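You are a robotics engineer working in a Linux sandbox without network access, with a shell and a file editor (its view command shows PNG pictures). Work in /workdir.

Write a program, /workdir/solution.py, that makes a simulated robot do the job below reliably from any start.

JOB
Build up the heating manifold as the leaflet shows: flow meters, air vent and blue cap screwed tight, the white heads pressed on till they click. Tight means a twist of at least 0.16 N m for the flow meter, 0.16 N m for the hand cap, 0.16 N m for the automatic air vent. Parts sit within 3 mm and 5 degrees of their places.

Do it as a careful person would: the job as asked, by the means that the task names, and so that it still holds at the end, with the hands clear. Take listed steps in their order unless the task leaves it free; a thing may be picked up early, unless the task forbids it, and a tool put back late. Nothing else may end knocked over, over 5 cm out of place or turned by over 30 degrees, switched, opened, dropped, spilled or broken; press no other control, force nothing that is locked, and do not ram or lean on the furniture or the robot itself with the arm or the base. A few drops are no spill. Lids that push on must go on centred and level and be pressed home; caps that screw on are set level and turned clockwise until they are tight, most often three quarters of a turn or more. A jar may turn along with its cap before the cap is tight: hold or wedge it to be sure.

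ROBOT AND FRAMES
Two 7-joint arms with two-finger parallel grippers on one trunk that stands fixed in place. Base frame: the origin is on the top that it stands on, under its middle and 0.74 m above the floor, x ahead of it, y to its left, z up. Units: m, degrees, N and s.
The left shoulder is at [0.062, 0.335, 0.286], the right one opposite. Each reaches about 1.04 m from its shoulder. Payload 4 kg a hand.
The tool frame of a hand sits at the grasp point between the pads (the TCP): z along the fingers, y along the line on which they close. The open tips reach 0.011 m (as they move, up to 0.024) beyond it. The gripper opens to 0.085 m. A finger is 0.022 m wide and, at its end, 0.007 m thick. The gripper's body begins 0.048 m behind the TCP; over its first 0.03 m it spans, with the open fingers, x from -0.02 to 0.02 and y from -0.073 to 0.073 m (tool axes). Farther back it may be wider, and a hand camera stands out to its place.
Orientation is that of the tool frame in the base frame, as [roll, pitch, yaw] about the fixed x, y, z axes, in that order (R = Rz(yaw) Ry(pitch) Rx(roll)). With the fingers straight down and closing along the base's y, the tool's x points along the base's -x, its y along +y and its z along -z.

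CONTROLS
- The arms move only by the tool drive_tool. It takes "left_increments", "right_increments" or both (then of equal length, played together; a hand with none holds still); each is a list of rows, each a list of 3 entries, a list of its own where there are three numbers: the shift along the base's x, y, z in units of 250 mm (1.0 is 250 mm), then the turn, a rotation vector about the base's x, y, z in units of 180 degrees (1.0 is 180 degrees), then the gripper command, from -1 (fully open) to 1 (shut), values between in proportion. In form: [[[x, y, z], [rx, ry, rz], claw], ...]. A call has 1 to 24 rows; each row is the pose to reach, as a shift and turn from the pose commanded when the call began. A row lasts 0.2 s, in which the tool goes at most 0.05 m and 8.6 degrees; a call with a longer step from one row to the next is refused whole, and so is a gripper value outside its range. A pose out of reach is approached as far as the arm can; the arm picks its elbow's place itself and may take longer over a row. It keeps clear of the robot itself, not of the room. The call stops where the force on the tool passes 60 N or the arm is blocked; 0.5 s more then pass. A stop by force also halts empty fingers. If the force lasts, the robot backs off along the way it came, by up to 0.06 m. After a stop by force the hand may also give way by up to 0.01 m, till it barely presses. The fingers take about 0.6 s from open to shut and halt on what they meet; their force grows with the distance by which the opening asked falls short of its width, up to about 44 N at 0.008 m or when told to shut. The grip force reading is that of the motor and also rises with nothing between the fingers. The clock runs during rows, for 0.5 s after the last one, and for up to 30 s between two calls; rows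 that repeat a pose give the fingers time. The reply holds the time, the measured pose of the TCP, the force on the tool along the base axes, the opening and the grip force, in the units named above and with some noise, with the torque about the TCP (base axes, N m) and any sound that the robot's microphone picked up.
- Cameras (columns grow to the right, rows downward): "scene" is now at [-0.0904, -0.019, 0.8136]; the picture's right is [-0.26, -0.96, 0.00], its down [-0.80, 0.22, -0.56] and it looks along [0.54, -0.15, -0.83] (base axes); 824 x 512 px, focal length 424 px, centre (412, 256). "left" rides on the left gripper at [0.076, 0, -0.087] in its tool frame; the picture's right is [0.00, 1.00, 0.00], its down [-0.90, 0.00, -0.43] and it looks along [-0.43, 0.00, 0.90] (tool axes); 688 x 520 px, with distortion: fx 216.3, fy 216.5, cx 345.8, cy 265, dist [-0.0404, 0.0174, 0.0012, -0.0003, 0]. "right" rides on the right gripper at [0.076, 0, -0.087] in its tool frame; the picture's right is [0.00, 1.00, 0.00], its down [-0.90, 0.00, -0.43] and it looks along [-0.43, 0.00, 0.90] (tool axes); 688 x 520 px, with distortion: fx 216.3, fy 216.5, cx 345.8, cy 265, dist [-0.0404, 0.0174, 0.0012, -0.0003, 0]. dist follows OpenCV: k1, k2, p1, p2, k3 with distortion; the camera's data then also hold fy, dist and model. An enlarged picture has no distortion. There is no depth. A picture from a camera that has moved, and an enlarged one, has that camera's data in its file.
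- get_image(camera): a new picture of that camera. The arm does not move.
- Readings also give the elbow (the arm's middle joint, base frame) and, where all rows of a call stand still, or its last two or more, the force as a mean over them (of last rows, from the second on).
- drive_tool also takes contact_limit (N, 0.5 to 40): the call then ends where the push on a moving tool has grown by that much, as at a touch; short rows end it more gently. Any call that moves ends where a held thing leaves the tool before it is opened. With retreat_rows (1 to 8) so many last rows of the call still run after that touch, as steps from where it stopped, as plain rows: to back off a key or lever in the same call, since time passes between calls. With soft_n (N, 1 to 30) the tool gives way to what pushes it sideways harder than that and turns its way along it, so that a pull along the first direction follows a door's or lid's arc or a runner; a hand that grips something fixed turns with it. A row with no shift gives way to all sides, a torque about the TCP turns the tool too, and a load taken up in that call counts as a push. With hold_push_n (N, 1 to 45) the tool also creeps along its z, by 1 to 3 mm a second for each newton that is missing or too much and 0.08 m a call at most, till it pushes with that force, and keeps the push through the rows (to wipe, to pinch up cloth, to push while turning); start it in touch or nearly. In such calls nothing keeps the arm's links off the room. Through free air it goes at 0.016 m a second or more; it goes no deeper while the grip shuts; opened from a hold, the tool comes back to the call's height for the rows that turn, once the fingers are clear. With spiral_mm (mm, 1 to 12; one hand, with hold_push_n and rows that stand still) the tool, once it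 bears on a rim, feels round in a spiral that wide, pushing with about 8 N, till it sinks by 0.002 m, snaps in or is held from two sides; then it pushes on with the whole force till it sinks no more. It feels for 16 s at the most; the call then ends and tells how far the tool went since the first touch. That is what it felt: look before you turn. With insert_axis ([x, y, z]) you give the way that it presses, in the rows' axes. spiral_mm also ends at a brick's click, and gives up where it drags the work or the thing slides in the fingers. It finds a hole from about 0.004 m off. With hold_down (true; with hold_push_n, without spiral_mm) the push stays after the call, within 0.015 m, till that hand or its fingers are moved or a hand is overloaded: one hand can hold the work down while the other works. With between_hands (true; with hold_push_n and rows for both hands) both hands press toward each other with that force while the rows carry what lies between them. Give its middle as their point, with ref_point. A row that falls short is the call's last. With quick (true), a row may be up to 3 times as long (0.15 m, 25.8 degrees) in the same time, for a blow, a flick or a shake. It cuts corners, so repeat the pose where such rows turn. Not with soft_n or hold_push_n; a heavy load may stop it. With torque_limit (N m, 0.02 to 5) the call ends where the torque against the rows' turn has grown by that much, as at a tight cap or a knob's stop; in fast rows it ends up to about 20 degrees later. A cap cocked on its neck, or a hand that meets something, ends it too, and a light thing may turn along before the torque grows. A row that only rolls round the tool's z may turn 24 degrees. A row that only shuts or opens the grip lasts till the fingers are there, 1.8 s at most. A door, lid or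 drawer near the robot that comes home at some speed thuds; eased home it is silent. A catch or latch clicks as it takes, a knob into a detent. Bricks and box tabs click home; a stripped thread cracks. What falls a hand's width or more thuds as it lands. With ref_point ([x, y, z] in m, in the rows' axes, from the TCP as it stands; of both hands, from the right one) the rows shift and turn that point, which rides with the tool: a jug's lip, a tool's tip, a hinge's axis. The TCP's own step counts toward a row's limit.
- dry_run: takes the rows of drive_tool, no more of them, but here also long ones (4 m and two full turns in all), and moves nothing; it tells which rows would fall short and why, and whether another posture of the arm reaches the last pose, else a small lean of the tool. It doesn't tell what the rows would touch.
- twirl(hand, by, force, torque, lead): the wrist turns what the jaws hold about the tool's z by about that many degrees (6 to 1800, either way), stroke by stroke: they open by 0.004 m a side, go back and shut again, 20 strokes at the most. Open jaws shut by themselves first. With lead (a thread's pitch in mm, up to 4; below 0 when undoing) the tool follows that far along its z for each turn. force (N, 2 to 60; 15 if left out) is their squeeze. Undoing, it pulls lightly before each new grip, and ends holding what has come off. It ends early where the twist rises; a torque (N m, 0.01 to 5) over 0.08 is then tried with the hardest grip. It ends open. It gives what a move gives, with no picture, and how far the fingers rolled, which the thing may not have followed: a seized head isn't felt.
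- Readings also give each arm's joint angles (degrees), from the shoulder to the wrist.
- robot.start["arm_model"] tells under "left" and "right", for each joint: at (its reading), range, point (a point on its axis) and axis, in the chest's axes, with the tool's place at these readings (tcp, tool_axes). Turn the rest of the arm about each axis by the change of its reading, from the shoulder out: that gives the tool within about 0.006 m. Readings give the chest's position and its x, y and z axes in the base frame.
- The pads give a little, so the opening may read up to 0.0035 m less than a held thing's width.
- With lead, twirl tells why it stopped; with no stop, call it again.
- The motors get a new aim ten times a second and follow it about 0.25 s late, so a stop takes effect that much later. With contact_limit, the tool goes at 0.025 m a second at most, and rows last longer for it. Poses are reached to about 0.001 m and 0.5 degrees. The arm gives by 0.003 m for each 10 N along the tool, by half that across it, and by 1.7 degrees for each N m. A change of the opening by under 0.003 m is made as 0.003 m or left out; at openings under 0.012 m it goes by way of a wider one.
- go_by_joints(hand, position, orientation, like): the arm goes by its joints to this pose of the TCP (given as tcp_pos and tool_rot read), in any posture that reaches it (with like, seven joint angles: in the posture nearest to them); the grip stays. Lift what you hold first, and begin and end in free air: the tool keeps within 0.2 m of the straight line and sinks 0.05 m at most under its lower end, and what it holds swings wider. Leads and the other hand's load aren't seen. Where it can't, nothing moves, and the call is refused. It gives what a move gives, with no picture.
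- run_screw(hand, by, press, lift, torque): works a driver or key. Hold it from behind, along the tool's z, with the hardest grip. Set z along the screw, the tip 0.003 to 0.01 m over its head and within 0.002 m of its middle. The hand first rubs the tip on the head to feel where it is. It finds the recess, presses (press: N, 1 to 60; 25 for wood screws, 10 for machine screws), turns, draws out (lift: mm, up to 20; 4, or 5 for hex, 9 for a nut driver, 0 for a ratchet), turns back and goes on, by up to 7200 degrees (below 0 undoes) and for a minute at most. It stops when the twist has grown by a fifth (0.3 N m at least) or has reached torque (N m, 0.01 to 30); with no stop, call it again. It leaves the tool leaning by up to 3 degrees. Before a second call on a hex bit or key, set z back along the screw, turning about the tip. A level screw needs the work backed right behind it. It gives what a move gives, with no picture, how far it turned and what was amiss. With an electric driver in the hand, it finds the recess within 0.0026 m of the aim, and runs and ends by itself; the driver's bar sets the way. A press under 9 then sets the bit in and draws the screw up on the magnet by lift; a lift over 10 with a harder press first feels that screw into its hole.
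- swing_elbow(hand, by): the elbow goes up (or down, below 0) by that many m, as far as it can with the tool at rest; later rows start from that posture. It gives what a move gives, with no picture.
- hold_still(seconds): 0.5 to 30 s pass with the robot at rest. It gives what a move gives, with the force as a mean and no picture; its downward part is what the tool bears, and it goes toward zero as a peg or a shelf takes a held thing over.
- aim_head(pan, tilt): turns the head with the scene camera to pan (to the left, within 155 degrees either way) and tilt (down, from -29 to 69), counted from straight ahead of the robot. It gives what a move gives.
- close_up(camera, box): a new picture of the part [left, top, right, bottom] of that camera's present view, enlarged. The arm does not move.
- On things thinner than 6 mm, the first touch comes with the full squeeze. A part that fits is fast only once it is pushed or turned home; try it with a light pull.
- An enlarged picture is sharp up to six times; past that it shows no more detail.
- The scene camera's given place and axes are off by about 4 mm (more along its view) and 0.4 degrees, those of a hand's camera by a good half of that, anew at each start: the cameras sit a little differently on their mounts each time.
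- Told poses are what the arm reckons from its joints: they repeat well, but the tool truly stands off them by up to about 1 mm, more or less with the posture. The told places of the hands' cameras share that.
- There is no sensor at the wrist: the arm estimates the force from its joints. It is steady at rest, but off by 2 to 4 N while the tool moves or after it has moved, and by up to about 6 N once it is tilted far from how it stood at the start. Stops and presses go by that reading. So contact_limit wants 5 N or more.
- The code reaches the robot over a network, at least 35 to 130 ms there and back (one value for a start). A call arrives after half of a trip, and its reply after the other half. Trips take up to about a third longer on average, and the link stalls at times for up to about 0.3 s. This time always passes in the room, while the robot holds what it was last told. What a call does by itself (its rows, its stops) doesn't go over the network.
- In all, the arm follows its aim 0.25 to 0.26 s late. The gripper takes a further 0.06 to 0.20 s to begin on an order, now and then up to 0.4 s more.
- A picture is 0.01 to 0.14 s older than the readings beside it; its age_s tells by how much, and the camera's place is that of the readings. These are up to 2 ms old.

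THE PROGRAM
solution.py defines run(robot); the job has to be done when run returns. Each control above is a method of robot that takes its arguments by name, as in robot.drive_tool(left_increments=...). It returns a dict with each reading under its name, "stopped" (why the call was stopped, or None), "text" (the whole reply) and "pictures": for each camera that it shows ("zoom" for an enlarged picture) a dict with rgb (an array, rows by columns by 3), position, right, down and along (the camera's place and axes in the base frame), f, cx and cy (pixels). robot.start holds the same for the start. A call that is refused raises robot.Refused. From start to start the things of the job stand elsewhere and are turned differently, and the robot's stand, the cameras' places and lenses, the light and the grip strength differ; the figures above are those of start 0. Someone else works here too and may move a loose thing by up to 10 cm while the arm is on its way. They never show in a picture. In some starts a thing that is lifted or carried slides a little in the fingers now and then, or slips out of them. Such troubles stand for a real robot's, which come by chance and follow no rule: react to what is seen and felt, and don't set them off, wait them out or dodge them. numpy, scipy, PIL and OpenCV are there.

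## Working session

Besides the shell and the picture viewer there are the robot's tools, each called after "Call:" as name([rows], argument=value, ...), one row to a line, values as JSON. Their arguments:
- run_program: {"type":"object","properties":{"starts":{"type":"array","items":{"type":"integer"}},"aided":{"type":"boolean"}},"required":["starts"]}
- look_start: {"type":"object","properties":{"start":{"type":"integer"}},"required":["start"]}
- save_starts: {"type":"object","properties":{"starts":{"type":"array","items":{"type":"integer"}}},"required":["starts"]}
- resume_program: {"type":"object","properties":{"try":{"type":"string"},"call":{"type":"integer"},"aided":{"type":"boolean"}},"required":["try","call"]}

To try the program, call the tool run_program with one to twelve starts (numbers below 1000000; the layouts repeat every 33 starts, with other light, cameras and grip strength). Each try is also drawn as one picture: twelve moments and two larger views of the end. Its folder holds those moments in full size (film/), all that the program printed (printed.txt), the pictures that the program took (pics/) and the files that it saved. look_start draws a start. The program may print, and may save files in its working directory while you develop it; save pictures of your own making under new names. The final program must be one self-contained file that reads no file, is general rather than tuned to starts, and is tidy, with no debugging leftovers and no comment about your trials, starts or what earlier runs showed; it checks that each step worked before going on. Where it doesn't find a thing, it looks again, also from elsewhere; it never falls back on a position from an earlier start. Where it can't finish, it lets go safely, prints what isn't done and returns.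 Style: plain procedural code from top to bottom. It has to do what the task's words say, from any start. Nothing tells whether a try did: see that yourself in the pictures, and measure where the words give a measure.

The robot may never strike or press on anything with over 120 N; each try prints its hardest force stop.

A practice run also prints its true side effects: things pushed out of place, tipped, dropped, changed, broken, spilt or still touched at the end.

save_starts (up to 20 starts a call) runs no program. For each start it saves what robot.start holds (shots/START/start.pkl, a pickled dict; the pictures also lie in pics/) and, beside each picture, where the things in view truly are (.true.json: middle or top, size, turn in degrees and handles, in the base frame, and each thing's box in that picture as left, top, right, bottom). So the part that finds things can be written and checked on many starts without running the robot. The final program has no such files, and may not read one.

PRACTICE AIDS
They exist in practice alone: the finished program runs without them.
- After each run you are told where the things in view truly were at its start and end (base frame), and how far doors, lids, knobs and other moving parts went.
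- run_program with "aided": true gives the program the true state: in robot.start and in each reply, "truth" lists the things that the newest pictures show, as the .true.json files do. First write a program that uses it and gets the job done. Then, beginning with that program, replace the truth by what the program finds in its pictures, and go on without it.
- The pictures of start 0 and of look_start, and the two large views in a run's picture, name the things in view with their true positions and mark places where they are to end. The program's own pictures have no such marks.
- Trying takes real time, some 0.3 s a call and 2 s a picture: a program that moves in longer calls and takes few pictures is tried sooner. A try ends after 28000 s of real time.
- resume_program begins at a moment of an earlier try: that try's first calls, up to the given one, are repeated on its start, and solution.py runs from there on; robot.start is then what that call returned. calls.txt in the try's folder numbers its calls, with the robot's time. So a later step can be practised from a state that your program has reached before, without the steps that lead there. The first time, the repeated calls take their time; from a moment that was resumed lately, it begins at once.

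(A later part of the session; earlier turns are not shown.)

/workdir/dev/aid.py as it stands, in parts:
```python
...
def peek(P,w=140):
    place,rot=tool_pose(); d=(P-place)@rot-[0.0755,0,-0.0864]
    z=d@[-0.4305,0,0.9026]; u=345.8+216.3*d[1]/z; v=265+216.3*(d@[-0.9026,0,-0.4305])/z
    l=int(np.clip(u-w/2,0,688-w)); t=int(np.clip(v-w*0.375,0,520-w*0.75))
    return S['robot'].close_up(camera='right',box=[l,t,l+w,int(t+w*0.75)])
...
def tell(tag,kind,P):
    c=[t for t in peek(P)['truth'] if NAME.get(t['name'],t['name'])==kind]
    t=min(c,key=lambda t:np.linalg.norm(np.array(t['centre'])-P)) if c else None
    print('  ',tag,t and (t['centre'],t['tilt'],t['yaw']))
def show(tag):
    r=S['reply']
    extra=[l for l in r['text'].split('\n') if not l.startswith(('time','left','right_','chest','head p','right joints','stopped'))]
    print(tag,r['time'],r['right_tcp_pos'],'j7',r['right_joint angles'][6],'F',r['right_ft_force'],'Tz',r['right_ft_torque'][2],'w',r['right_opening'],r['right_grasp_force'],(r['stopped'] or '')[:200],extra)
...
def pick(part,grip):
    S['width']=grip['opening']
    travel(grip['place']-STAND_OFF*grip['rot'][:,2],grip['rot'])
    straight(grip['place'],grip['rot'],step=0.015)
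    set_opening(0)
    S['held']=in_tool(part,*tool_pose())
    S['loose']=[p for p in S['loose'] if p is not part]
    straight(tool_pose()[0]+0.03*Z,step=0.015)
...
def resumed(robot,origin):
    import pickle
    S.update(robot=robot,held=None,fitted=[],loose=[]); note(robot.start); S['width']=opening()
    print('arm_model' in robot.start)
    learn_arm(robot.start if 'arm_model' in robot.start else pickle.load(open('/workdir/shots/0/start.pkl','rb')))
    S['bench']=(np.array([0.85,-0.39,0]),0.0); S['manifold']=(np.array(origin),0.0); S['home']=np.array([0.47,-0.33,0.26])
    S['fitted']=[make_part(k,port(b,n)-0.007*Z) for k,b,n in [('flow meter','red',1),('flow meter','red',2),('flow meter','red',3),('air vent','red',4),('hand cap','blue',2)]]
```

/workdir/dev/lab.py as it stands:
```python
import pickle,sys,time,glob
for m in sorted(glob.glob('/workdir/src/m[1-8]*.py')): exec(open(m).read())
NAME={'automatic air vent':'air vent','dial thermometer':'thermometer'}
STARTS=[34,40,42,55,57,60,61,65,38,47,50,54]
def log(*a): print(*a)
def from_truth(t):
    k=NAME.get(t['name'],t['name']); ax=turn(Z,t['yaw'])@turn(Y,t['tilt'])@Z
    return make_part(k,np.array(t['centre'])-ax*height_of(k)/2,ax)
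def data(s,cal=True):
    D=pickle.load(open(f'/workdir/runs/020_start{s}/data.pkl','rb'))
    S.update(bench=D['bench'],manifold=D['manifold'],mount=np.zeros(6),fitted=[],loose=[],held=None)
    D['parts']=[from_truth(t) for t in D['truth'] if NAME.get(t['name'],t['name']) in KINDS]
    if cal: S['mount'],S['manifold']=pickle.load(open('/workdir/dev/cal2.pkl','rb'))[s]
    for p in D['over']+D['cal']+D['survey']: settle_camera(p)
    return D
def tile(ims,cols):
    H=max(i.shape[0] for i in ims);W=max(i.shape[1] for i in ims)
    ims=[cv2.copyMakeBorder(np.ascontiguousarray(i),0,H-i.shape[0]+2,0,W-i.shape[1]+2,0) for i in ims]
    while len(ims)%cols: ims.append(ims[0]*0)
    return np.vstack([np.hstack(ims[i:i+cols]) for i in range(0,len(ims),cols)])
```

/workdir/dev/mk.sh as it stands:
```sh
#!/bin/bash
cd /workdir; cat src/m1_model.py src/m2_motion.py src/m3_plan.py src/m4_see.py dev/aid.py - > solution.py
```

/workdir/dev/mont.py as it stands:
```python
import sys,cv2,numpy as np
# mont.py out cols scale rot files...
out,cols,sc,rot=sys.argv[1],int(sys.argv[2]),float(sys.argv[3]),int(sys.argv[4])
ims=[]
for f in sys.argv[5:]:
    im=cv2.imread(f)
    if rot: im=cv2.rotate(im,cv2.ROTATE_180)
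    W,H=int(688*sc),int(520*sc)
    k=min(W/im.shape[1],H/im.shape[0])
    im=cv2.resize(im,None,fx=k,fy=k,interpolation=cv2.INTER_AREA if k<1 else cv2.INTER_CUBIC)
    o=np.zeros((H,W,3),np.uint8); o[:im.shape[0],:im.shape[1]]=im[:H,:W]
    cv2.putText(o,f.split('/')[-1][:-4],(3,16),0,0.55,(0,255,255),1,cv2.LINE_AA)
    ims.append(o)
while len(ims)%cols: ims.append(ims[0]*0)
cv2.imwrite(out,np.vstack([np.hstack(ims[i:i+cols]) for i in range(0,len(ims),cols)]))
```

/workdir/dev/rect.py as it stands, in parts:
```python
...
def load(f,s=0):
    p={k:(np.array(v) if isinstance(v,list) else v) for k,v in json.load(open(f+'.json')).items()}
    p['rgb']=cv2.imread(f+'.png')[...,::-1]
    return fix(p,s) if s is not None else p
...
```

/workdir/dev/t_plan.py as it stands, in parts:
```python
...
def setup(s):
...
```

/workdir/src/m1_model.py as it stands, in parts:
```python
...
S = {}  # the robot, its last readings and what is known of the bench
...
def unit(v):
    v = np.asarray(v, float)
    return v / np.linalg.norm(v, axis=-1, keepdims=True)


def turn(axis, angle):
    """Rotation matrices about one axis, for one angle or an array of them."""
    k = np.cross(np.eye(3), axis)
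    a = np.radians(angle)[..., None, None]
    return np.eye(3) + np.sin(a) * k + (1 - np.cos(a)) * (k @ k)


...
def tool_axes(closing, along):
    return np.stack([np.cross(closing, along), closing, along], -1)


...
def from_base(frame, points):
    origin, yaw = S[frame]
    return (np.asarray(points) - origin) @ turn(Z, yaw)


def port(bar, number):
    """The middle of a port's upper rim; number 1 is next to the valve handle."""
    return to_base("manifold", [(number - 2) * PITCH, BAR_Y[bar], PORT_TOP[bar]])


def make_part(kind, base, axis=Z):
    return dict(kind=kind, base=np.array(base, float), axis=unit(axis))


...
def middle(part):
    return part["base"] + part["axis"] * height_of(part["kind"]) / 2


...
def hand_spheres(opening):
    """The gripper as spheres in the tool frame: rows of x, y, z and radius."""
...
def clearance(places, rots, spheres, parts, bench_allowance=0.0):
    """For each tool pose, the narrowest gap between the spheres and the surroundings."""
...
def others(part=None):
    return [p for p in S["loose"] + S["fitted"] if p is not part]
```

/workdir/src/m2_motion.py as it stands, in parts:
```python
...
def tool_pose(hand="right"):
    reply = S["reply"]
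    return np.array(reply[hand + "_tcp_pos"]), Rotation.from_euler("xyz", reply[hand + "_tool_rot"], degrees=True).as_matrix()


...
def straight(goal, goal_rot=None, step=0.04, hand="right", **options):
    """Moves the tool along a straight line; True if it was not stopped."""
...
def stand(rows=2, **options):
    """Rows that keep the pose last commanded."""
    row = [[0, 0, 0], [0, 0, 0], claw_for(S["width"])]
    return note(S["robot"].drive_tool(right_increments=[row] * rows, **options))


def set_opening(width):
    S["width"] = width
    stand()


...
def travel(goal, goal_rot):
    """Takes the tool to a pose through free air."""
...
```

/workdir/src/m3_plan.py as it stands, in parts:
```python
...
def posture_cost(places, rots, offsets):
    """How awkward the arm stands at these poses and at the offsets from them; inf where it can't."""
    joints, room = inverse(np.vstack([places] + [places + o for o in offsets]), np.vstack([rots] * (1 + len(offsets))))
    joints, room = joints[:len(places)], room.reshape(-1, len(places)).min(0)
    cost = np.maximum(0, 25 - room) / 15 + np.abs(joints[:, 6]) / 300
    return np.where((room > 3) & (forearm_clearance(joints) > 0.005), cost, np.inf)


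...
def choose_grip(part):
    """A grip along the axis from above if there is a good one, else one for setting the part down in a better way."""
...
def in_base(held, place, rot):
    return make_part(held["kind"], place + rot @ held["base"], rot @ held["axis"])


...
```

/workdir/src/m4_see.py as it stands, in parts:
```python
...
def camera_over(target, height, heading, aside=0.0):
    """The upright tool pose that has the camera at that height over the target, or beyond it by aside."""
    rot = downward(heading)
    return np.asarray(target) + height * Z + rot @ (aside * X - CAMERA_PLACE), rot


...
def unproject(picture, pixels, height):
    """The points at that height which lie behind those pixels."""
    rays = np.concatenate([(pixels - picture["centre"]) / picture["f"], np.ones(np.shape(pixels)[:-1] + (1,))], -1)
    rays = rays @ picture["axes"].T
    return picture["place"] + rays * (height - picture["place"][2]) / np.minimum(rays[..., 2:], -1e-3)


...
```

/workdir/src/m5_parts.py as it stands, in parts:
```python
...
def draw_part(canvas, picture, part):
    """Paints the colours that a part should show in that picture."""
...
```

Call:
resume_program(try="017_start0", call=302, aided=true)

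```text
start 0: the program ran to its end; ended at 965 s after 37 calls; force stops 0; side effects: none; picture: runs/021_start0/film.png
truly, at the start (base frame, m): heating manifold middle [0.524, -0.12, 0.053], turned 0.0 degrees; seat bush middle [0.683, -0.244, 0.009], turned 21.0 degrees; lock ring middle [0.301, -0.26, 0.006], turned 93.0 degrees; valve insert middle [0.319, -0.208, 0.011], turned -141.0 degrees; seat bush middle [0.333, -0.17, 0.009], turned 144.0 degrees; lock ring middle [0.364, -0.316, 0.006], turned 46.0 degrees; valve insert middle [0.443, -0.349, 0.011], turned 58.0 degrees; seat bush middle [0.726, -0.36, 0.009], turned -56.0 degrees; lock ring middle [0.551, -0.234, 0.006], turned 4.0 degrees; valve insert middle [0.729, -0.297, 0.011], turned -27.0 degrees; dial thermometer middle [0.787, -0.206, 0.013], turned -10.0 degrees; flow meter middle [0.479, -0.264, 0.013], turned 131.0 degrees; flow meter middle [0.272, -0.104, 0.013], turned -146.0 degrees; flow meter middle [0.568, -0.341, 0.013], turned 7.0 degrees; actuator head middle [0.399, -0.241, 0.019], turned 69.0 degrees; actuator head middle [0.722, -0.112, 0.019], turned 48.0 degrees
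truly, at the end (base frame, m): heating manifold middle [0.523, -0.121, 0.053], turned 0.0 degrees; lock ring middle [0.576, -0.081, 0.123], turned 143.0 degrees; lock ring middle [0.46, -0.081, 0.123], turned 142.0 degrees; lock ring middle [0.518, -0.082, 0.123], turned 40.0 degrees; valve insert middle [0.575, -0.161, 0.073], turned -36.0 degrees; flow meter middle [0.459, -0.081, 0.126], turned -73.0 degrees; flow meter middle [0.575, -0.081, 0.126], turned -89.0 degrees; flow meter middle [0.517, -0.081, 0.126], turned -89.0 degrees; actuator head middle [0.459, -0.161, 0.097], turned -86.0 degrees; actuator head middle [0.722, -0.112, 0.019], turned 48.0 degrees; hand cap middle [0.517, -0.161, 0.087], turned 127.0 degrees; automatic air vent middle [0.633, -0.081, 0.129], turned -100.0 degrees; heating manifold leaflet middle [0.522, 0.069, 0.203], turned 0.0 degrees; electric cross screwdriver middle [0.293, 0.491, 0.159], turned 180.0 degrees; way bar (green end pushed in: it drives in; red: o middle [0.293, 0.496, 0.108], slid to 0.005 (shut -0.005, open 0.005); access hatch leaflet middle [0.528, 0.286, 0.203], turned 180.0 degrees
truly, parts that move: way bar (green end pushed in: it drives in; red: o slides from -5 (shut) to 5 (open) mm: 5 at the start, 5 to 5 on the way, 5 at the end
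True
[{'name': 'actuator head', 'centre': [0.399, -0.241, 0.019], 'size': [0.038, 0.038, 0.048], 'yaw': 69.0, 'tilt': 90, 'foot_top_z': [0.0, 0.038]}, {'name': 'actuator head', 'centre': [0.722, -0.112, 0.019], 'size': [0.038, 0.038, 0.048], 'yaw': 48.0, 'tilt': 90, 'foot_top_z': [0.0, 0.038]}]
   set actuator head 0 err [-0.  0.  0.] 0
touch 951.1 [0.4593, -0.1613, 0.1234] j7 -3.5 F [0.6, 0.8, 1.0] Tz -0.12 w 0.0379 43.8 stopped in row 13 (right hand): the force on the tool changed by as much as was asked; the commanded pose now lies on the row's line, as far along as the tool got []
   touch ([0.459, -0.162, 0.103], 0, -86.0)
[ 0.45942101 -0.16111197  0.0789    ]
push 10 952.8 [0.4596, -0.1611, 0.1225] j7 -3.3 F [-0.3, 2.1, 9.1] Tz -0.1 w 0.0379 44.2  []
   p ([0.459, -0.161, 0.102], 0, -86.0)
[ 0.45979808 -0.16075629  0.07800121]
push 15 954.4 [0.4593, -0.1604, 0.1214] j7 -3.2 F [-1.1, 2.2, 13.2] Tz -0.1 w 0.0379 44.0  []
   p ([0.459, -0.161, 0.101], 0, -86.0)
[ 0.45942042 -0.16005643  0.07690093]
push 20 956.0 [0.4593, -0.1604, 0.121] j7 -3.2 F [-2.8, 1.3, 19.2] Tz -0.14 w 0.0379 43.9  []
   p ([0.459, -0.161, 0.1], 0, -86.0)
[ 0.45942042 -0.16005643  0.07650093]
push 25 957.6 [0.4592, -0.1604, 0.1173] j7 -3.2 F [-3.3, 1.8, 24.7] Tz -0.19 w 0.0379 44.1  ['heard: snap']
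   p ([0.459, -0.161, 0.097], 0, -86.0)
[ 0.45932055 -0.16013409  0.0728004 ]
push 30 959.2 [0.4592, -0.1604, 0.1173] j7 -3.2 F [-4.5, 1.3, 28.6] Tz -0.14 w 0.0379 43.2  []
   p ([0.459, -0.161, 0.097], 0, -86.0)
[ 0.45932055 -0.16013409  0.0728004 ]
push 35 961.0 [0.4592, -0.1604, 0.1173] j7 -3.2 F [-5.8, 0.9, 33.2] Tz -0.26 w 0.0379 43.2  []
   p ([0.459, -0.161, 0.097], 0, -86.0)
[ 0.45939822 -0.16013396  0.07280067]
push 40 962.6 [0.4592, -0.1604, 0.1172] j7 -3.1 F [-7.4, 0.1, 39.3] Tz -0.18 w 0.0379 43.6  []
   p ([0.459, -0.161, 0.097], 0, -86.0)
[ 0.45939808 -0.16005629  0.07270121]
   end ([0.459, -0.161, 0.097], 0, -86.0)
```

```bash
cd /workdir
dev/mk.sh <<'E'
def run(robot):
    resumed(robot,(0.5172,-0.1213,0))
    T=[from_truth(t) for t in json.load(open('/workdir/shots/0/pics/000_scene.true.json'))['things'] if 'head' in t['name'] or 'therm' in t['name']]
    S['loose']=T
    S['fitted']+=[make_part('actuator head',port('blue',k)-0.007*Z) for k in (1,3)]
    th=[p for p in T if p['kind']=='thermometer'][0]
    travel(*camera_over(middle(th),0.2,0,-0.05)); peek(middle(th),200)
    g=choose_grip(th); print(g)
    pick(th,g); P=port('blue',4); held=S['held']; print(held)
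    tell('picked','thermometer',tool_pose()[0])
    in_hand=tool_axes(unit(Y-held['axis']*held['axis'][1]),held['axis'])
    rots=np.array([tool_axes(turn(Z,h)@Y,Z)@in_hand.T for h in range(0,360,10)])
    places=P-rots@held['base']
    m=clearance(places-0.018*Z,rots,hand_spheres(0.052),others()); c=posture_cost(places,rots,[0.04*Z])
    print((m*1e3).round(),c.round(1))
    i=np.argmin(c+np.maximum(0,0.01-m)/0.002); R=rots[i]; p=places[i]
    travel(p+0.03*Z,R); peek(P,300); straight(p+0.003*Z,R,step=0.01)
    straight(p-0.022*Z,R,step=0.001,contact_limit=6); show('touch'); tell('touch','thermometer',P)
    for f in (10,15,20,30,40):
        stand(5,hold_push_n=f,insert_axis=[0,0,-1]); show('push %d'%f); tell('p','thermometer',P)
        print(in_base(S['held'],*tool_pose())['base'])
    set_opening(0.052); S['held']=None; straight(tool_pose()[0]-0.06*R[:,2]); tell('end','thermometer',P)
    print(S['reply'].keys())
import json
E
```

```text
(no output)
```

Call:
resume_program(try="017_start0", call=302, aided=true)

```text
start 0: the program crashed; ended at 936 s after 9 calls; force stops 0; side effects: floor gauge is still touched; picture: runs/022_start0/film.png
truly, at the start (base frame, m): heating manifold middle [0.524, -0.12, 0.053], turned 0.0 degrees; seat bush middle [0.683, -0.244, 0.009], turned 21.0 degrees; lock ring middle [0.301, -0.26, 0.006], turned 93.0 degrees; valve insert middle [0.319, -0.208, 0.011], turned -141.0 degrees; seat bush middle [0.333, -0.17, 0.009], turned 144.0 degrees; lock ring middle [0.364, -0.316, 0.006], turned 46.0 degrees; valve insert middle [0.443, -0.349, 0.011], turned 58.0 degrees; seat bush middle [0.726, -0.36, 0.009], turned -56.0 degrees; lock ring middle [0.551, -0.234, 0.006], turned 4.0 degrees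; valve insert middle [0.729, -0.297, 0.011], turned -27.0 degrees; dial thermometer middle [0.787, -0.206, 0.013], turned -10.0 degrees; flow meter middle [0.479, -0.264, 0.013], turned 131.0 degrees; flow meter middle [0.272, -0.104, 0.013], turned -146.0 degrees; flow meter middle [0.568, -0.341, 0.013], turned 7.0 degrees; actuator head middle [0.399, -0.241, 0.019], turned 69.0 degrees; actuator head middle [0.722, -0.112, 0.019], turned 48.0 degrees
truly, at the end (base frame, m): heating manifold middle [0.523, -0.121, 0.053], turned 0.0 degrees; lock ring middle [0.576, -0.081, 0.123], turned 143.0 degrees; lock ring middle [0.46, -0.081, 0.123], turned 142.0 degrees; valve insert middle [0.459, -0.161, 0.073], turned 59.0 degrees; lock ring middle [0.518, -0.082, 0.123], turned 40.0 degrees; valve insert middle [0.574, -0.161, 0.073], turned -36.0 degrees; dial thermometer middle [0.646, -0.174, 0.118], turned 108.0 degrees; flow meter middle [0.459, -0.081, 0.126], turned -73.0 degrees; flow meter middle [0.575, -0.081, 0.126], turned -89.0 degrees; flow meter middle [0.517, -0.081, 0.126], turned -89.0 degrees; actuator head middle [0.399, -0.241, 0.019], turned 69.0 degrees; actuator head middle [0.722, -0.112, 0.019], turned 48.0 degrees; hand cap middle [0.517, -0.161, 0.087], turned 127.0 degrees; automatic air vent middle [0.633, -0.081, 0.129], turned -100.0 degrees; heating manifold leaflet middle [0.522, 0.069, 0.203], turned 0.0 degrees; electric cross screwdriver middle [0.293, 0.491, 0.159], turned 180.0 degrees
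truly, parts that move: way bar (green end pushed in: it drives in; red: o slides from -5 (shut) to 5 (open) mm: 5 at the start, 5 to 5 on the way, 5 at the end
True
{'place': array([ 0.79420124, -0.20027443,  0.03831519]), 'rot': array([[ 0.88254205, -0.41610884,  0.2190273 ],
       [-0.29687413, -0.85426715, -0.42672401],
       [ 0.36467146,  0.31157835, -0.87745864]]), 'opening': 0.054, 'cost': np.float64(7.896854180719697), 'margin': np.float64(0.006000030517578125), 'set_down_tilt': 0}
{'kind': 'thermometer', 'base': array([-2.83780319e-02,  8.86582799e-05,  2.83340589e-02]), 'axis': array([ 0.93993419,  0.00195325, -0.34135011])}
   picked ([0.771, -0.204, 0.053], 107, -42.0)
[ -86.  -82.  -70.  -49.  -21.  -15.  -32.  -62.  -95. -112. -108.  -97.
  -80.  -55.  -36.  -38.  -29.  -16.  -24.  -16.  -13.  -21.  -19.  -20.
  -12.   -4.   -2.   -1.    2.    6.    9.   12.  -21.  -49.  -69.  -82.] [inf inf inf inf inf inf inf inf inf inf inf inf inf inf inf inf 1.9 inf
 inf inf inf inf inf inf 1.5 0.8 0.5 0.5 0.6 1.4 inf inf inf inf inf inf]
Traceback (most recent call last):
  File "solution.py", line 840, in run
    travel(p+0.03*Z,R); peek(P,300); straight(p+0.003*Z,R,step=0.01)
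    ~~~~~~^^^^^^^^^^^^
  File "solution.py", line 392, in travel
    raise Failed("the " + had["kind"] + " slipped out")
<run_path>.Failed: the thermometer slipped out
```

```bash
cd /workdir; ls runs/022_start0/pics | tail; tail -12 runs/022_start0/calls.txt | cut -c1-220; python3 dev/mont.py pics/m.png 3 0.7 0 $(ls runs/022_start0/pics/*zoom*.png | tail -2) $(ls runs/022_start0/film/*.png | tail -4)
```

```text
344_zoom.json
344_zoom.png
349_zoom.json
349_zoom.png
300 915.0 s twirl
301 915.0 s close_up
302 916.1 s drive_tool
303 920.5 s drive_tool
304 920.5 s close_up
305 923.1 s drive_tool
306 924.5 s drive_tool
307 925.8 s drive_tool
308 926.9 s drive_tool
309 927.0 s close_up
310 931.9 s drive_tool
311 936.1 s drive_tool
```

View /workdir/pics/m.png

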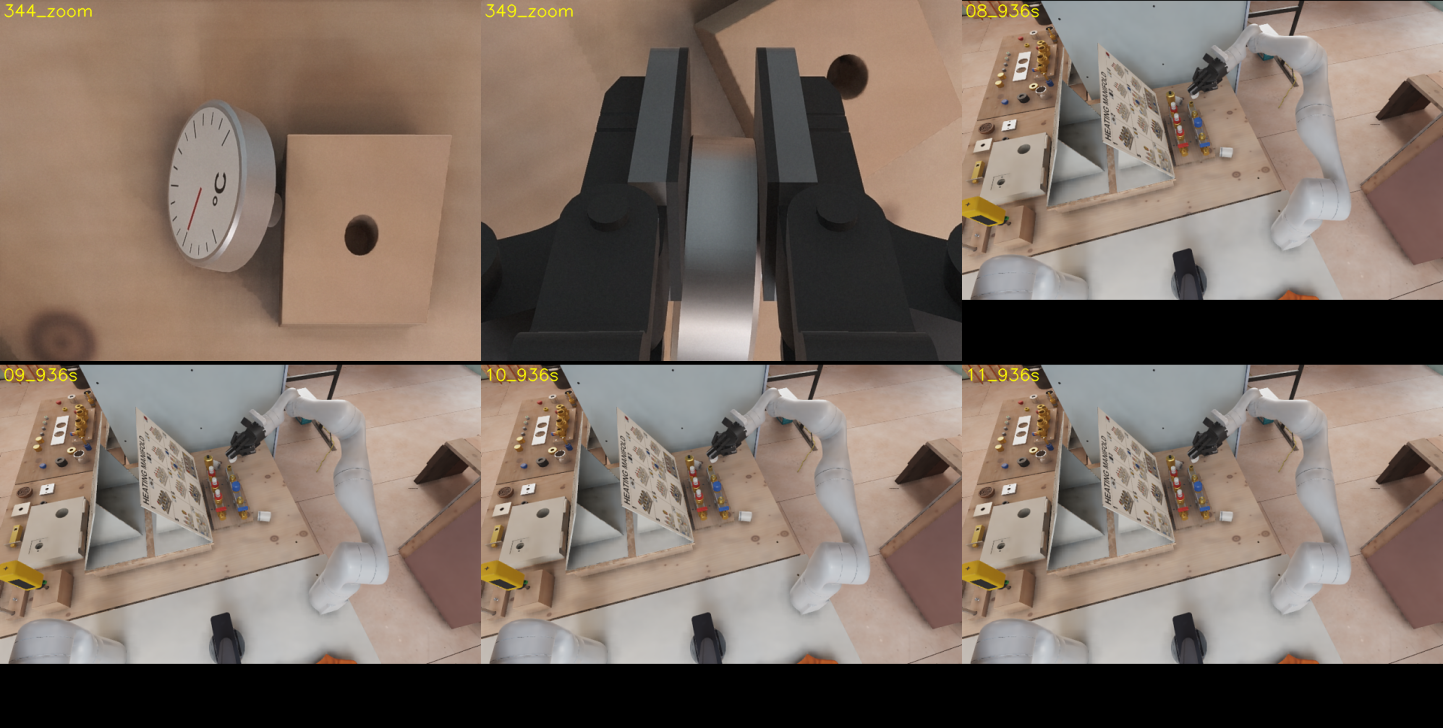

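```bash
cd /workdir; python3 - <<'E'
import sys; sys.argv=['x']
exec(open('dev/t_plan.py').read().split("if __name__")[0])
for s in range(33):
    setup(s)
    print(s,[(from_base('bench',middle(p))*1e3).round().astype(int).tolist() for p in S['loose'] if p['kind']=='thermometer'],end='; ')
E
python3 - <<'E'
exec(open('/workdir/dev/lab.py').read())
D=data(34); ims=[p['rgb'] for p in D['over']+D['survey']]
im=tile([cv2.resize(i,(516,390),interpolation=cv2.INTER_AREA) for i in ims[:1]+ims[2:]],3); cv2.imwrite('/workdir/pics/m.png',im[...,::-1])
E
```

```text
0 [[-63, 184, 13]]; 1 [[-91, 331, 16]]; 2 [[-34, 145, 16]]; 3 [[-135, 262, 16]]; 4 [[-132, 314, 16]]; 5 [[-108, 199, 16]]; 6 [[-267, 59, 16]]; 7 [[-66, 326, 16]]; 8 [[-141, 154, 16]]; 9 [[-62, 197, 16]]; 10 [[-177, 112, 16]]; 11 [[-206, 87, 16]]; 12 [[-51, 189, 16]]; 13 [[-72, 106, 16]]; 14 [[-215, 145, 16]]; 15 [[-103, 279, 16]]; 16 [[-108, 125, 16]]; 17 [[-37, 209, 16]]; 18 [[-56, 275, 16]]; 19 [[-46, 222, 16]]; 20 [[-149, 101, 16]]; 21 [[-123, 49, 16]]; 22 [[-25, 70, 16]]; 23 [[-160, 33, 16]]; 24 [[-34, 116, 16]]; 25 [[-85, 62, 16]]; 26 [[-130, 187, 16]]; 27 [[-58, 326, 16]]; 28 [[-44, 59, 16]]; 29 [[-272, 75, 16]]; 30 [[-139, 298, 16]]; 31 [[-60, 242, 16]]; 32 [[-33, 225, 16]]; 
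```

View /workdir/pics/m.png

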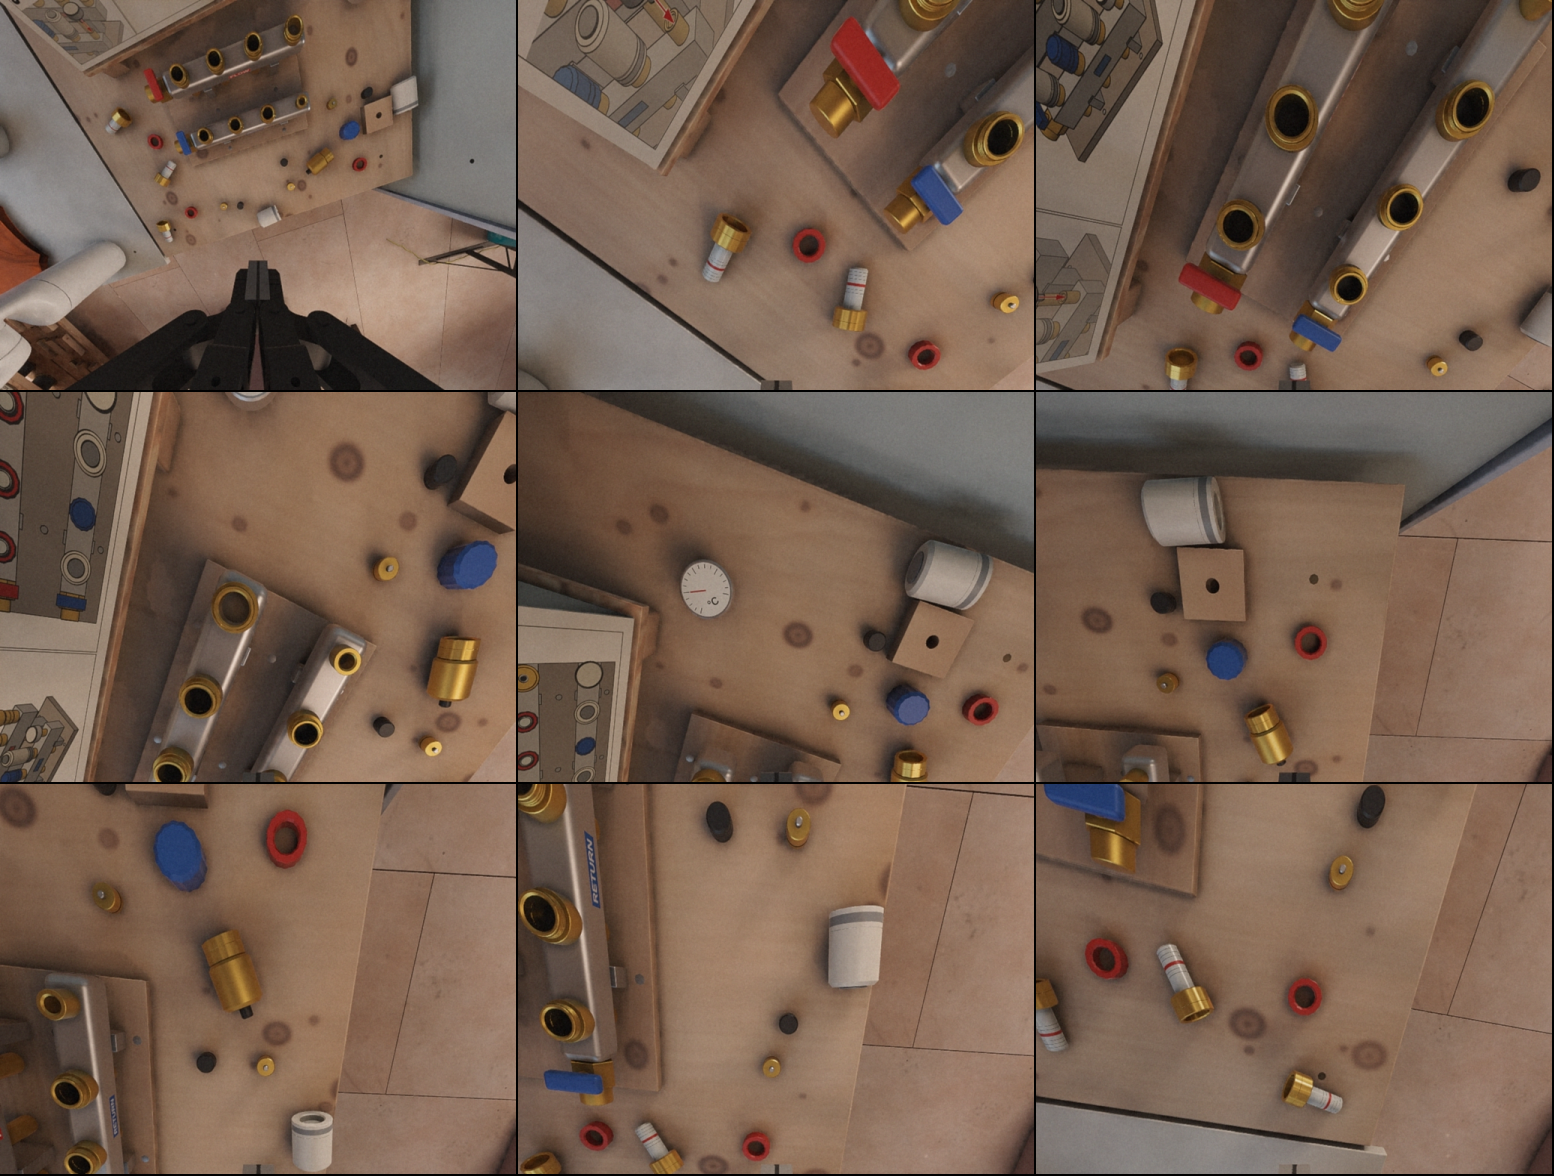

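```bash
cd /workdir; python3 - <<'E'
s=open('solution.py').read()
s=s.replace("    travel(*camera_over(middle(th),0.2,0,-0.05)); peek(middle(th),200)\n","    ax=turn(Z,80)@turn(Y,50)@Z; th.update(make_part('thermometer',middle(th)-ax*0.0155,ax))\n")
open('solution.py','w').write(s)
E
```

```text
(no output)
```

Call:
resume_program(try="017_start0", call=302, aided=true)

```text
start 0: the program ran to its end; ended at 950 s after 25 calls; force stops 0; side effects: none; picture: runs/023_start0/film.png
truly, at the start (base frame, m): heating manifold middle [0.524, -0.12, 0.053], turned 0.0 degrees; seat bush middle [0.683, -0.244, 0.009], turned 21.0 degrees; lock ring middle [0.301, -0.26, 0.006], turned 93.0 degrees; valve insert middle [0.319, -0.208, 0.011], turned -141.0 degrees; seat bush middle [0.333, -0.17, 0.009], turned 144.0 degrees; lock ring middle [0.364, -0.316, 0.006], turned 46.0 degrees; valve insert middle [0.443, -0.349, 0.011], turned 58.0 degrees; seat bush middle [0.726, -0.36, 0.009], turned -56.0 degrees; lock ring middle [0.551, -0.234, 0.006], turned 4.0 degrees; valve insert middle [0.729, -0.297, 0.011], turned -27.0 degrees; dial thermometer middle [0.787, -0.206, 0.013], turned -10.0 degrees; flow meter middle [0.479, -0.264, 0.013], turned 131.0 degrees; flow meter middle [0.272, -0.104, 0.013], turned -146.0 degrees; flow meter middle [0.568, -0.341, 0.013], turned 7.0 degrees; actuator head middle [0.399, -0.241, 0.019], turned 69.0 degrees; actuator head middle [0.722, -0.112, 0.019], turned 48.0 degrees
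truly, at the end (base frame, m): heating manifold middle [0.523, -0.121, 0.053], turned 0.0 degrees; lock ring middle [0.576, -0.081, 0.123], turned 143.0 degrees; lock ring middle [0.46, -0.081, 0.123], turned 142.0 degrees; valve insert middle [0.459, -0.161, 0.073], turned 59.0 degrees; lock ring middle [0.518, -0.082, 0.123], turned 40.0 degrees; valve insert middle [0.575, -0.161, 0.073], turned -36.0 degrees; dial thermometer middle [0.633, -0.162, 0.078], turned 39.0 degrees; flow meter middle [0.459, -0.081, 0.126], turned -73.0 degrees; flow meter middle [0.575, -0.081, 0.126], turned -89.0 degrees; flow meter middle [0.517, -0.081, 0.126], turned -89.0 degrees; actuator head middle [0.399, -0.241, 0.019], turned 69.0 degrees; actuator head middle [0.722, -0.112, 0.019], turned 48.0 degrees; hand cap middle [0.517, -0.161, 0.087], turned 127.0 degrees; automatic air vent middle [0.633, -0.081, 0.129], turned -100.0 degrees; electric cross screwdriver middle [0.293, 0.491, 0.159], turned 180.0 degrees; heating manifold leaflet middle [0.522, 0.069, 0.203], turned 0.0 degrees
truly, parts that move: way bar (green end pushed in: it drives in; red: o slides from -5 (shut) to 5 (open) mm: 5 at the start, 5 to 5 on the way, 5 at the end
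True
{'place': array([ 0.78779208, -0.19374115,  0.0315284 ]), 'rot': array([[ 0.30369305,  0.94008047,  0.15498144],
       [ 0.95270916, -0.30146627, -0.03825361],
       [ 0.01076021,  0.1592696 , -0.98717649]]), 'opening': 0.054, 'cost': np.float64(2.116875364439081), 'margin': np.float64(0.013950886726379395), 'set_down_tilt': 0}
{'kind': 'thermometer', 'base': array([-0.0233224 ,  0.00154349,  0.02679172]), 'axis': array([ 0.76582668, -0.00207067, -0.6430437 ])}
   picked ([0.787, -0.206, 0.042], 50, -10.0)
[-26. -23. -13. -10. -16. -14. -21. -29. -29. -30. -28. -28. -25. -26.
 -20. -15.  -5.  -7.  -5.  -5.  -5.  -8. -12. -14. -16. -12.  -8.  -2.
  -3.  -2.   0.   3.   8.   4. -13. -23.] [inf inf inf inf inf inf inf inf inf inf inf inf inf 0.4 0.4 0.5 0.5 0.8
 1.5 inf inf 1.7 1.  0.5 0.5 0.4 0.4 0.4 0.4 0.4 1.2 inf inf inf inf inf]
touch 938.6 [0.6347, -0.1668, 0.0981] j7 116.3 F [1.3, 1.6, 1.0] Tz 0.36 w 0.04 43.8 stopped in row 5 (right hand): the force on the tool changed by as much as was asked; the commanded pose now lies on the row's line, as far along as the tool got []
   touch ([0.633, -0.162, 0.078], 5, 36.0)
push 10 940.2 [0.6349, -0.1671, 0.0979] j7 116.4 F [-1.0, 0.4, 10.3] Tz 0.38 w 0.04 43.6  []
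   p ([0.633, -0.162, 0.078], 5, 36.0)
[ 0.63338755 -0.16158044  0.06280926]
push 15 941.8 [0.635, -0.1671, 0.0979] j7 116.5 F [-2.4, -0.3, 15.0] Tz 0.38 w 0.04 43.4  []
   p ([0.633, -0.162, 0.078], 5, 36.0)
[ 0.63348955 -0.16143634  0.06283214]
push 20 943.5 [0.6351, -0.1663, 0.0958] j7 116.8 F [-2.0, -0.4, 18.7] Tz 0.28 w 0.0396 43.8  []
   p ([0.633, -0.162, 0.078], 2, 37.0)
[ 0.63376696 -0.16053528  0.06074142]
push 30 945.1 [0.6353, -0.1662, 0.095] j7 117.0 F [-5.4, -1.8, 29.4] Tz 0.26 w 0.0392 43.4  []
   p ([0.633, -0.162, 0.078], 0, 38.0)
[ 0.63396725 -0.16029128  0.05996539]
push 40 946.7 [0.6359, -0.1661, 0.0901] j7 117.6 F [-7.6, -2.0, 36.5] Tz 0.29 w 0.0392 43.9  []
   p ([0.633, -0.162, 0.078], 0, 39.0)
[ 0.6345968  -0.15995629  0.05510472]
   end ([0.633, -0.162, 0.078], 0, 39.0)
dict_keys(['stopped', 'text', 'time', 'left_tcp_pos', 'left_tool_rot', 'left_ft_force', 'left_ft_torque', 'left_opening', 'left_grasp_force', 'left_joint angles', 'left_elbow', 'right_tcp_pos', 'right_tool_rot', 'right_ft_force', 'right_ft_torque', 'right_opening', 'right_grasp_force', 'right_joint angles', 'right_elbow', "right joints allow a turn about the tool's z of", 'chest position', 'chest axes', 'head pan, tilt', 'truth', 'pictures'])
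```

```bash
cd /workdir
python3 - <<'E'
exec(open('/workdir/dev/lab.py').read())
np.set_printoptions(precision=2,suppress=True,linewidth=200)
def feat(rgb):
    l=np.log(cv2.GaussianBlur(rgb.astype(np.float32),(0,0),0.8)+10)
    return np.stack([l.mean(-1),l[...,0]-l[...,1],l[...,1]-l[...,2]],-1)
for s in STARTS:
    D=data(s); acc={c:[] for c in range(7)}; W=[]
    for p in D['survey']:
        F=feat(p['rgb']); lab=np.zeros(F.shape[:2],np.uint8)
        for q in D['parts']:
            if q['kind']=='thermometer' and q['axis'][2]<0.9: continue
            draw_part(lab,p,q)
        yy,xx=np.mgrid[:F.shape[0],:F.shape[1]]
        G=unproject(p,np.stack([xx,yy],-1)[::4,::4].astype(float),0); b=from_base('bench',G); m=from_base('manifold',G)
        ok=(b[...,0]<-0.01)&(b[...,0]>-0.63)&(b[...,1]>0.01)&(b[...,1]<0.33)&((np.abs(m[...,1])>0.11)|(np.abs(m[...,0])>0.17))
        if ok.sum()<500: continue
        w=np.median(F[::4,::4][ok],0); W.append(w)
        for c in range(1,7):
            mm=cv2.erode((lab==c).astype(np.uint8),np.ones((7,7)))>0
            if mm.sum()>30: acc[c].append(np.median(F[mm],0)-w)
    print(s,'wood',np.median(W,0),*[(n,np.median(acc[c],0)) for c,n in [(1,'W'),(3,'K'),(4,'Br'),(5,'R')] if acc[c]],p['rgb'].shape)
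E
```

```text
34 wood [4.78 0.22 0.2 ] ('W', array([ 0.16, -0.15, -0.13], dtype=float32)) ('K', array([-0.91, -0.11, -0.13], dtype=float32)) ('Br', array([-0.3 ,  0.1 ,  0.45], dtype=float32)) ('R', array([-0.69,  0.77, -0.06], dtype=float32)) (516, 688, 3)
40 wood [4.83 0.19 0.18] ('W', array([ 0.22, -0.15, -0.12], dtype=float32)) ('K', array([-0.9 , -0.11, -0.13], dtype=float32)) ('Br', array([-0.38,  0.09,  0.44], dtype=float32)) ('R', array([-0.64,  0.76, -0.04], dtype=float32)) (516, 688, 3)
42 wood [4.82 0.1  0.08] ('W', array([ 0.27, -0.14, -0.1 ], dtype=float32)) ('K', array([-0.89, -0.12, -0.13], dtype=float32)) ('Br', array([-0.27,  0.1 ,  0.48], dtype=float32)) ('R', array([-0.61,  0.79, -0.04], dtype=float32)) (516, 688, 3)
55 wood [4.91 0.08 0.09] ('W', array([ 0.15, -0.13, -0.1 ], dtype=float32)) ('K', array([-0.97, -0.08, -0.1 ], dtype=float32)) ('Br', array([-0.42,  0.11,  0.49], dtype=float32)) ('R', array([-0.65,  0.72, -0.05], dtype=float32)) (516, 688, 3)
57 wood [4.98 0.12 0.09] ('W', array([ 0.17, -0.13, -0.11], dtype=float32)) ('K', array([-0.89, -0.08, -0.12], dtype=float32)) ('Br', array([-0.39,  0.11,  0.5 ], dtype=float32)) ('R', array([-0.67,  0.82, -0.02], dtype=float32)) (516, 688, 3)
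60 wood [4.95 0.11 0.08] ('W', array([ 0.18, -0.12, -0.1 ], dtype=float32)) ('K', array([-0.89, -0.1 , -0.13], dtype=float32)) ('Br', array([-0.43,  0.11,  0.48], dtype=float32)) ('R', array([-0.59,  0.79, -0.03], dtype=float32)) (516, 688, 3)
61 wood [4.91 0.11 0.1 ] ('W', array([ 0.2 , -0.12, -0.1 ], dtype=float32)) ('K', array([-0.89, -0.11, -0.13], dtype=float32)) ('Br', array([-0.3,  0.1,  0.5], dtype=float32)) ('R', array([-0.7 ,  0.79, -0.04], dtype=float32)) (516, 688, 3)
65 wood [4.76 0.17 0.19] ('W', array([ 0.23, -0.15, -0.12], dtype=float32)) ('K', array([-0.92, -0.09, -0.11], dtype=float32)) ('Br', array([-0.31,  0.1 ,  0.48], dtype=float32)) ('R', array([-0.64,  0.75, -0.05], dtype=float32)) (516, 688, 3)
38 wood [4.76 0.13 0.1 ] ('W', array([ 0.22, -0.13, -0.1 ], dtype=float32)) ('K', array([-0.91, -0.1 , -0.12], dtype=float32)) ('Br', array([-0.34,  0.08,  0.47], dtype=float32)) ('R', array([-0.84,  0.73,  0.  ], dtype=float32)) (516, 688, 3)
47 wood [4.88 0.14 0.12] ('W', array([ 0.24, -0.12, -0.11], dtype=float32)) ('K', array([-0.94, -0.08, -0.11], dtype=float32)) ('Br', array([-0.28,  0.08,  0.48], dtype=float32)) ('R', array([-0.49,  0.77, -0.04], dtype=float32)) (516, 688, 3)
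50 wood [4.9  0.2  0.19] ('W', array([ 0.18, -0.13, -0.12], dtype=float32)) ('K', array([-1.03, -0.07, -0.11], dtype=float32)) ('Br', array([-0.34,  0.12,  0.45], dtype=float32)) ('R', array([-0.67,  0.8 , -0.02], dtype=float32)) (516, 688, 3)
54 wood [4.99 0.15 0.16] ('W', array([ 0.19, -0.13, -0.12], dtype=float32)) ('K', array([-0.97, -0.08, -0.12], dtype=float32)) ('Br', array([-0.26,  0.05,  0.45], dtype=float32)) ('R', array([-0.66,  0.78, -0.03], dtype=float32)) (516, 688, 3)
```

```bash
cd /workdir; python3 - <<'E'
exec(open('/workdir/dev/lab.py').read())
np.set_printoptions(precision=2,suppress=True,linewidth=200)
def feat(rgb):
    l=np.log(cv2.GaussianBlur(rgb.astype(np.float32),(0,0),0.8)+10)
    return np.stack([l.mean(-1),l[...,0]-l[...,1],l[...,1]-l[...,2]],-1)
acc={c:[] for c in range(7)}
rng=np.random.default_rng(0)
for s in STARTS:
    D=data(s)
    for p in D['survey']:
        F=feat(p['rgb']); lab=np.zeros(F.shape[:2],np.uint8)
        for q in D['parts']:
            draw_part(lab,p,q)
        yy,xx=np.mgrid[:F.shape[0],:F.shape[1]]
        G=unproject(p,np.stack([xx,yy],-1).astype(float),0); b=from_base('bench',G); m=from_base('manifold',G)
        ok=(b[...,0]<-0.01)&(b[...,0]>-0.63)&(b[...,1]>0.01)&(b[...,1]<0.33)&((np.abs(m[...,1])>0.125)|(np.abs(m[...,0])>0.18))
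        if ok.sum()<5000: continue
        F=F-np.median(F[ok],0)
        odd=cv2.dilate(((F[...,1]<-0.3)|(F[...,2]>0.25)|(lab>0)).astype(np.uint8),np.ones((9,9)))>0
        x=F[ok&~odd]; acc[0].append(x[rng.integers(len(x),size=1500)])
        acc[6].append(F[ok&(cv2.erode((F[...,1]<-0.3).astype(np.uint8),np.ones((5,5)))>0)][::5])
        for c in range(1,6):
            mm=ok&(cv2.erode((lab==c).astype(np.uint8),np.ones((5,5)))>0)
            acc[c].append(F[mm][::3])
def gmm(x,k):
    x=x[rng.permutation(len(x))[:30000]]
    mu=np.array([np.mean(c,0) for c in np.array_split(x[np.argsort(x[:,0])],k)]); sd=np.tile(x.std(0),(k,1)); w=np.ones(k)/k
    for _ in range(60):
        lp=-0.5*(((x[:,None]-mu)/sd)**2).sum(-1)-np.log(sd).sum(-1)+np.log(w)
        r=np.exp(lp-lp.max(1,keepdims=True)); r/=r.sum(1,keepdims=True)
        w=r.mean(0); mu=r.T@x/r.sum(0)[:,None]; sd=np.sqrt(r.T@x**2/r.sum(0)[:,None]-mu**2)+1e-3
    return w,mu,sd
for c,k in [(0,4),(1,3),(2,2),(3,2),(4,3),(5,2),(6,2)]:
    x=np.vstack(acc[c]); print(c,len(x))
    for r in zip(*gmm(x,k)): print('   %.2f'%r[0],r[1],r[2])
E
```

```text
0 144000
   0.06 [-0.44  0.01 -0.02] [0.24 0.06 0.06]
   0.15 [-0.16  0.03  0.02] [0.11 0.02 0.02]
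   0.45 [0.01 0.01 0.01] [0.07 0.01 0.01]
   0.34 [ 0.06 -0.01 -0.01] [0.08 0.01 0.01]
1 131910
   0.10 [-0.17 -0.09 -0.09] [0.26 0.09 0.07]
   0.27 [ 0.13 -0.11 -0.09] [0.16 0.02 0.01]
   0.63 [ 0.27 -0.14 -0.12] [0.15 0.02 0.02]
2 13541
   0.24 [-0.26 -0.06 -0.06] [0.26 0.05 0.03]
   0.76 [ 0.17 -0.14 -0.12] [0.18 0.03 0.03]
3 17832
   0.70 [-0.89 -0.1  -0.13] [0.16 0.03 0.03]
   0.30 [-0.94 -0.03 -0.05] [0.3  0.03 0.03]
4 52634
   0.28 [-0.66  0.2   0.52] [0.24 0.05 0.13]
   0.45 [-0.28  0.09  0.49] [0.14 0.04 0.05]
   0.28 [-0.06  0.    0.24] [0.3  0.05 0.16]
5 14080
   0.20 [-0.94  0.73  0.  ] [0.13 0.13 0.03]
   0.80 [-0.55  0.78 -0.04] [0.13 0.14 0.03]
6 14216
   0.76 [-0.41 -0.55 -0.67] [0.08 0.05 0.03]
   0.24 [-0.42 -0.41 -0.58] [0.25 0.05 0.05]
```

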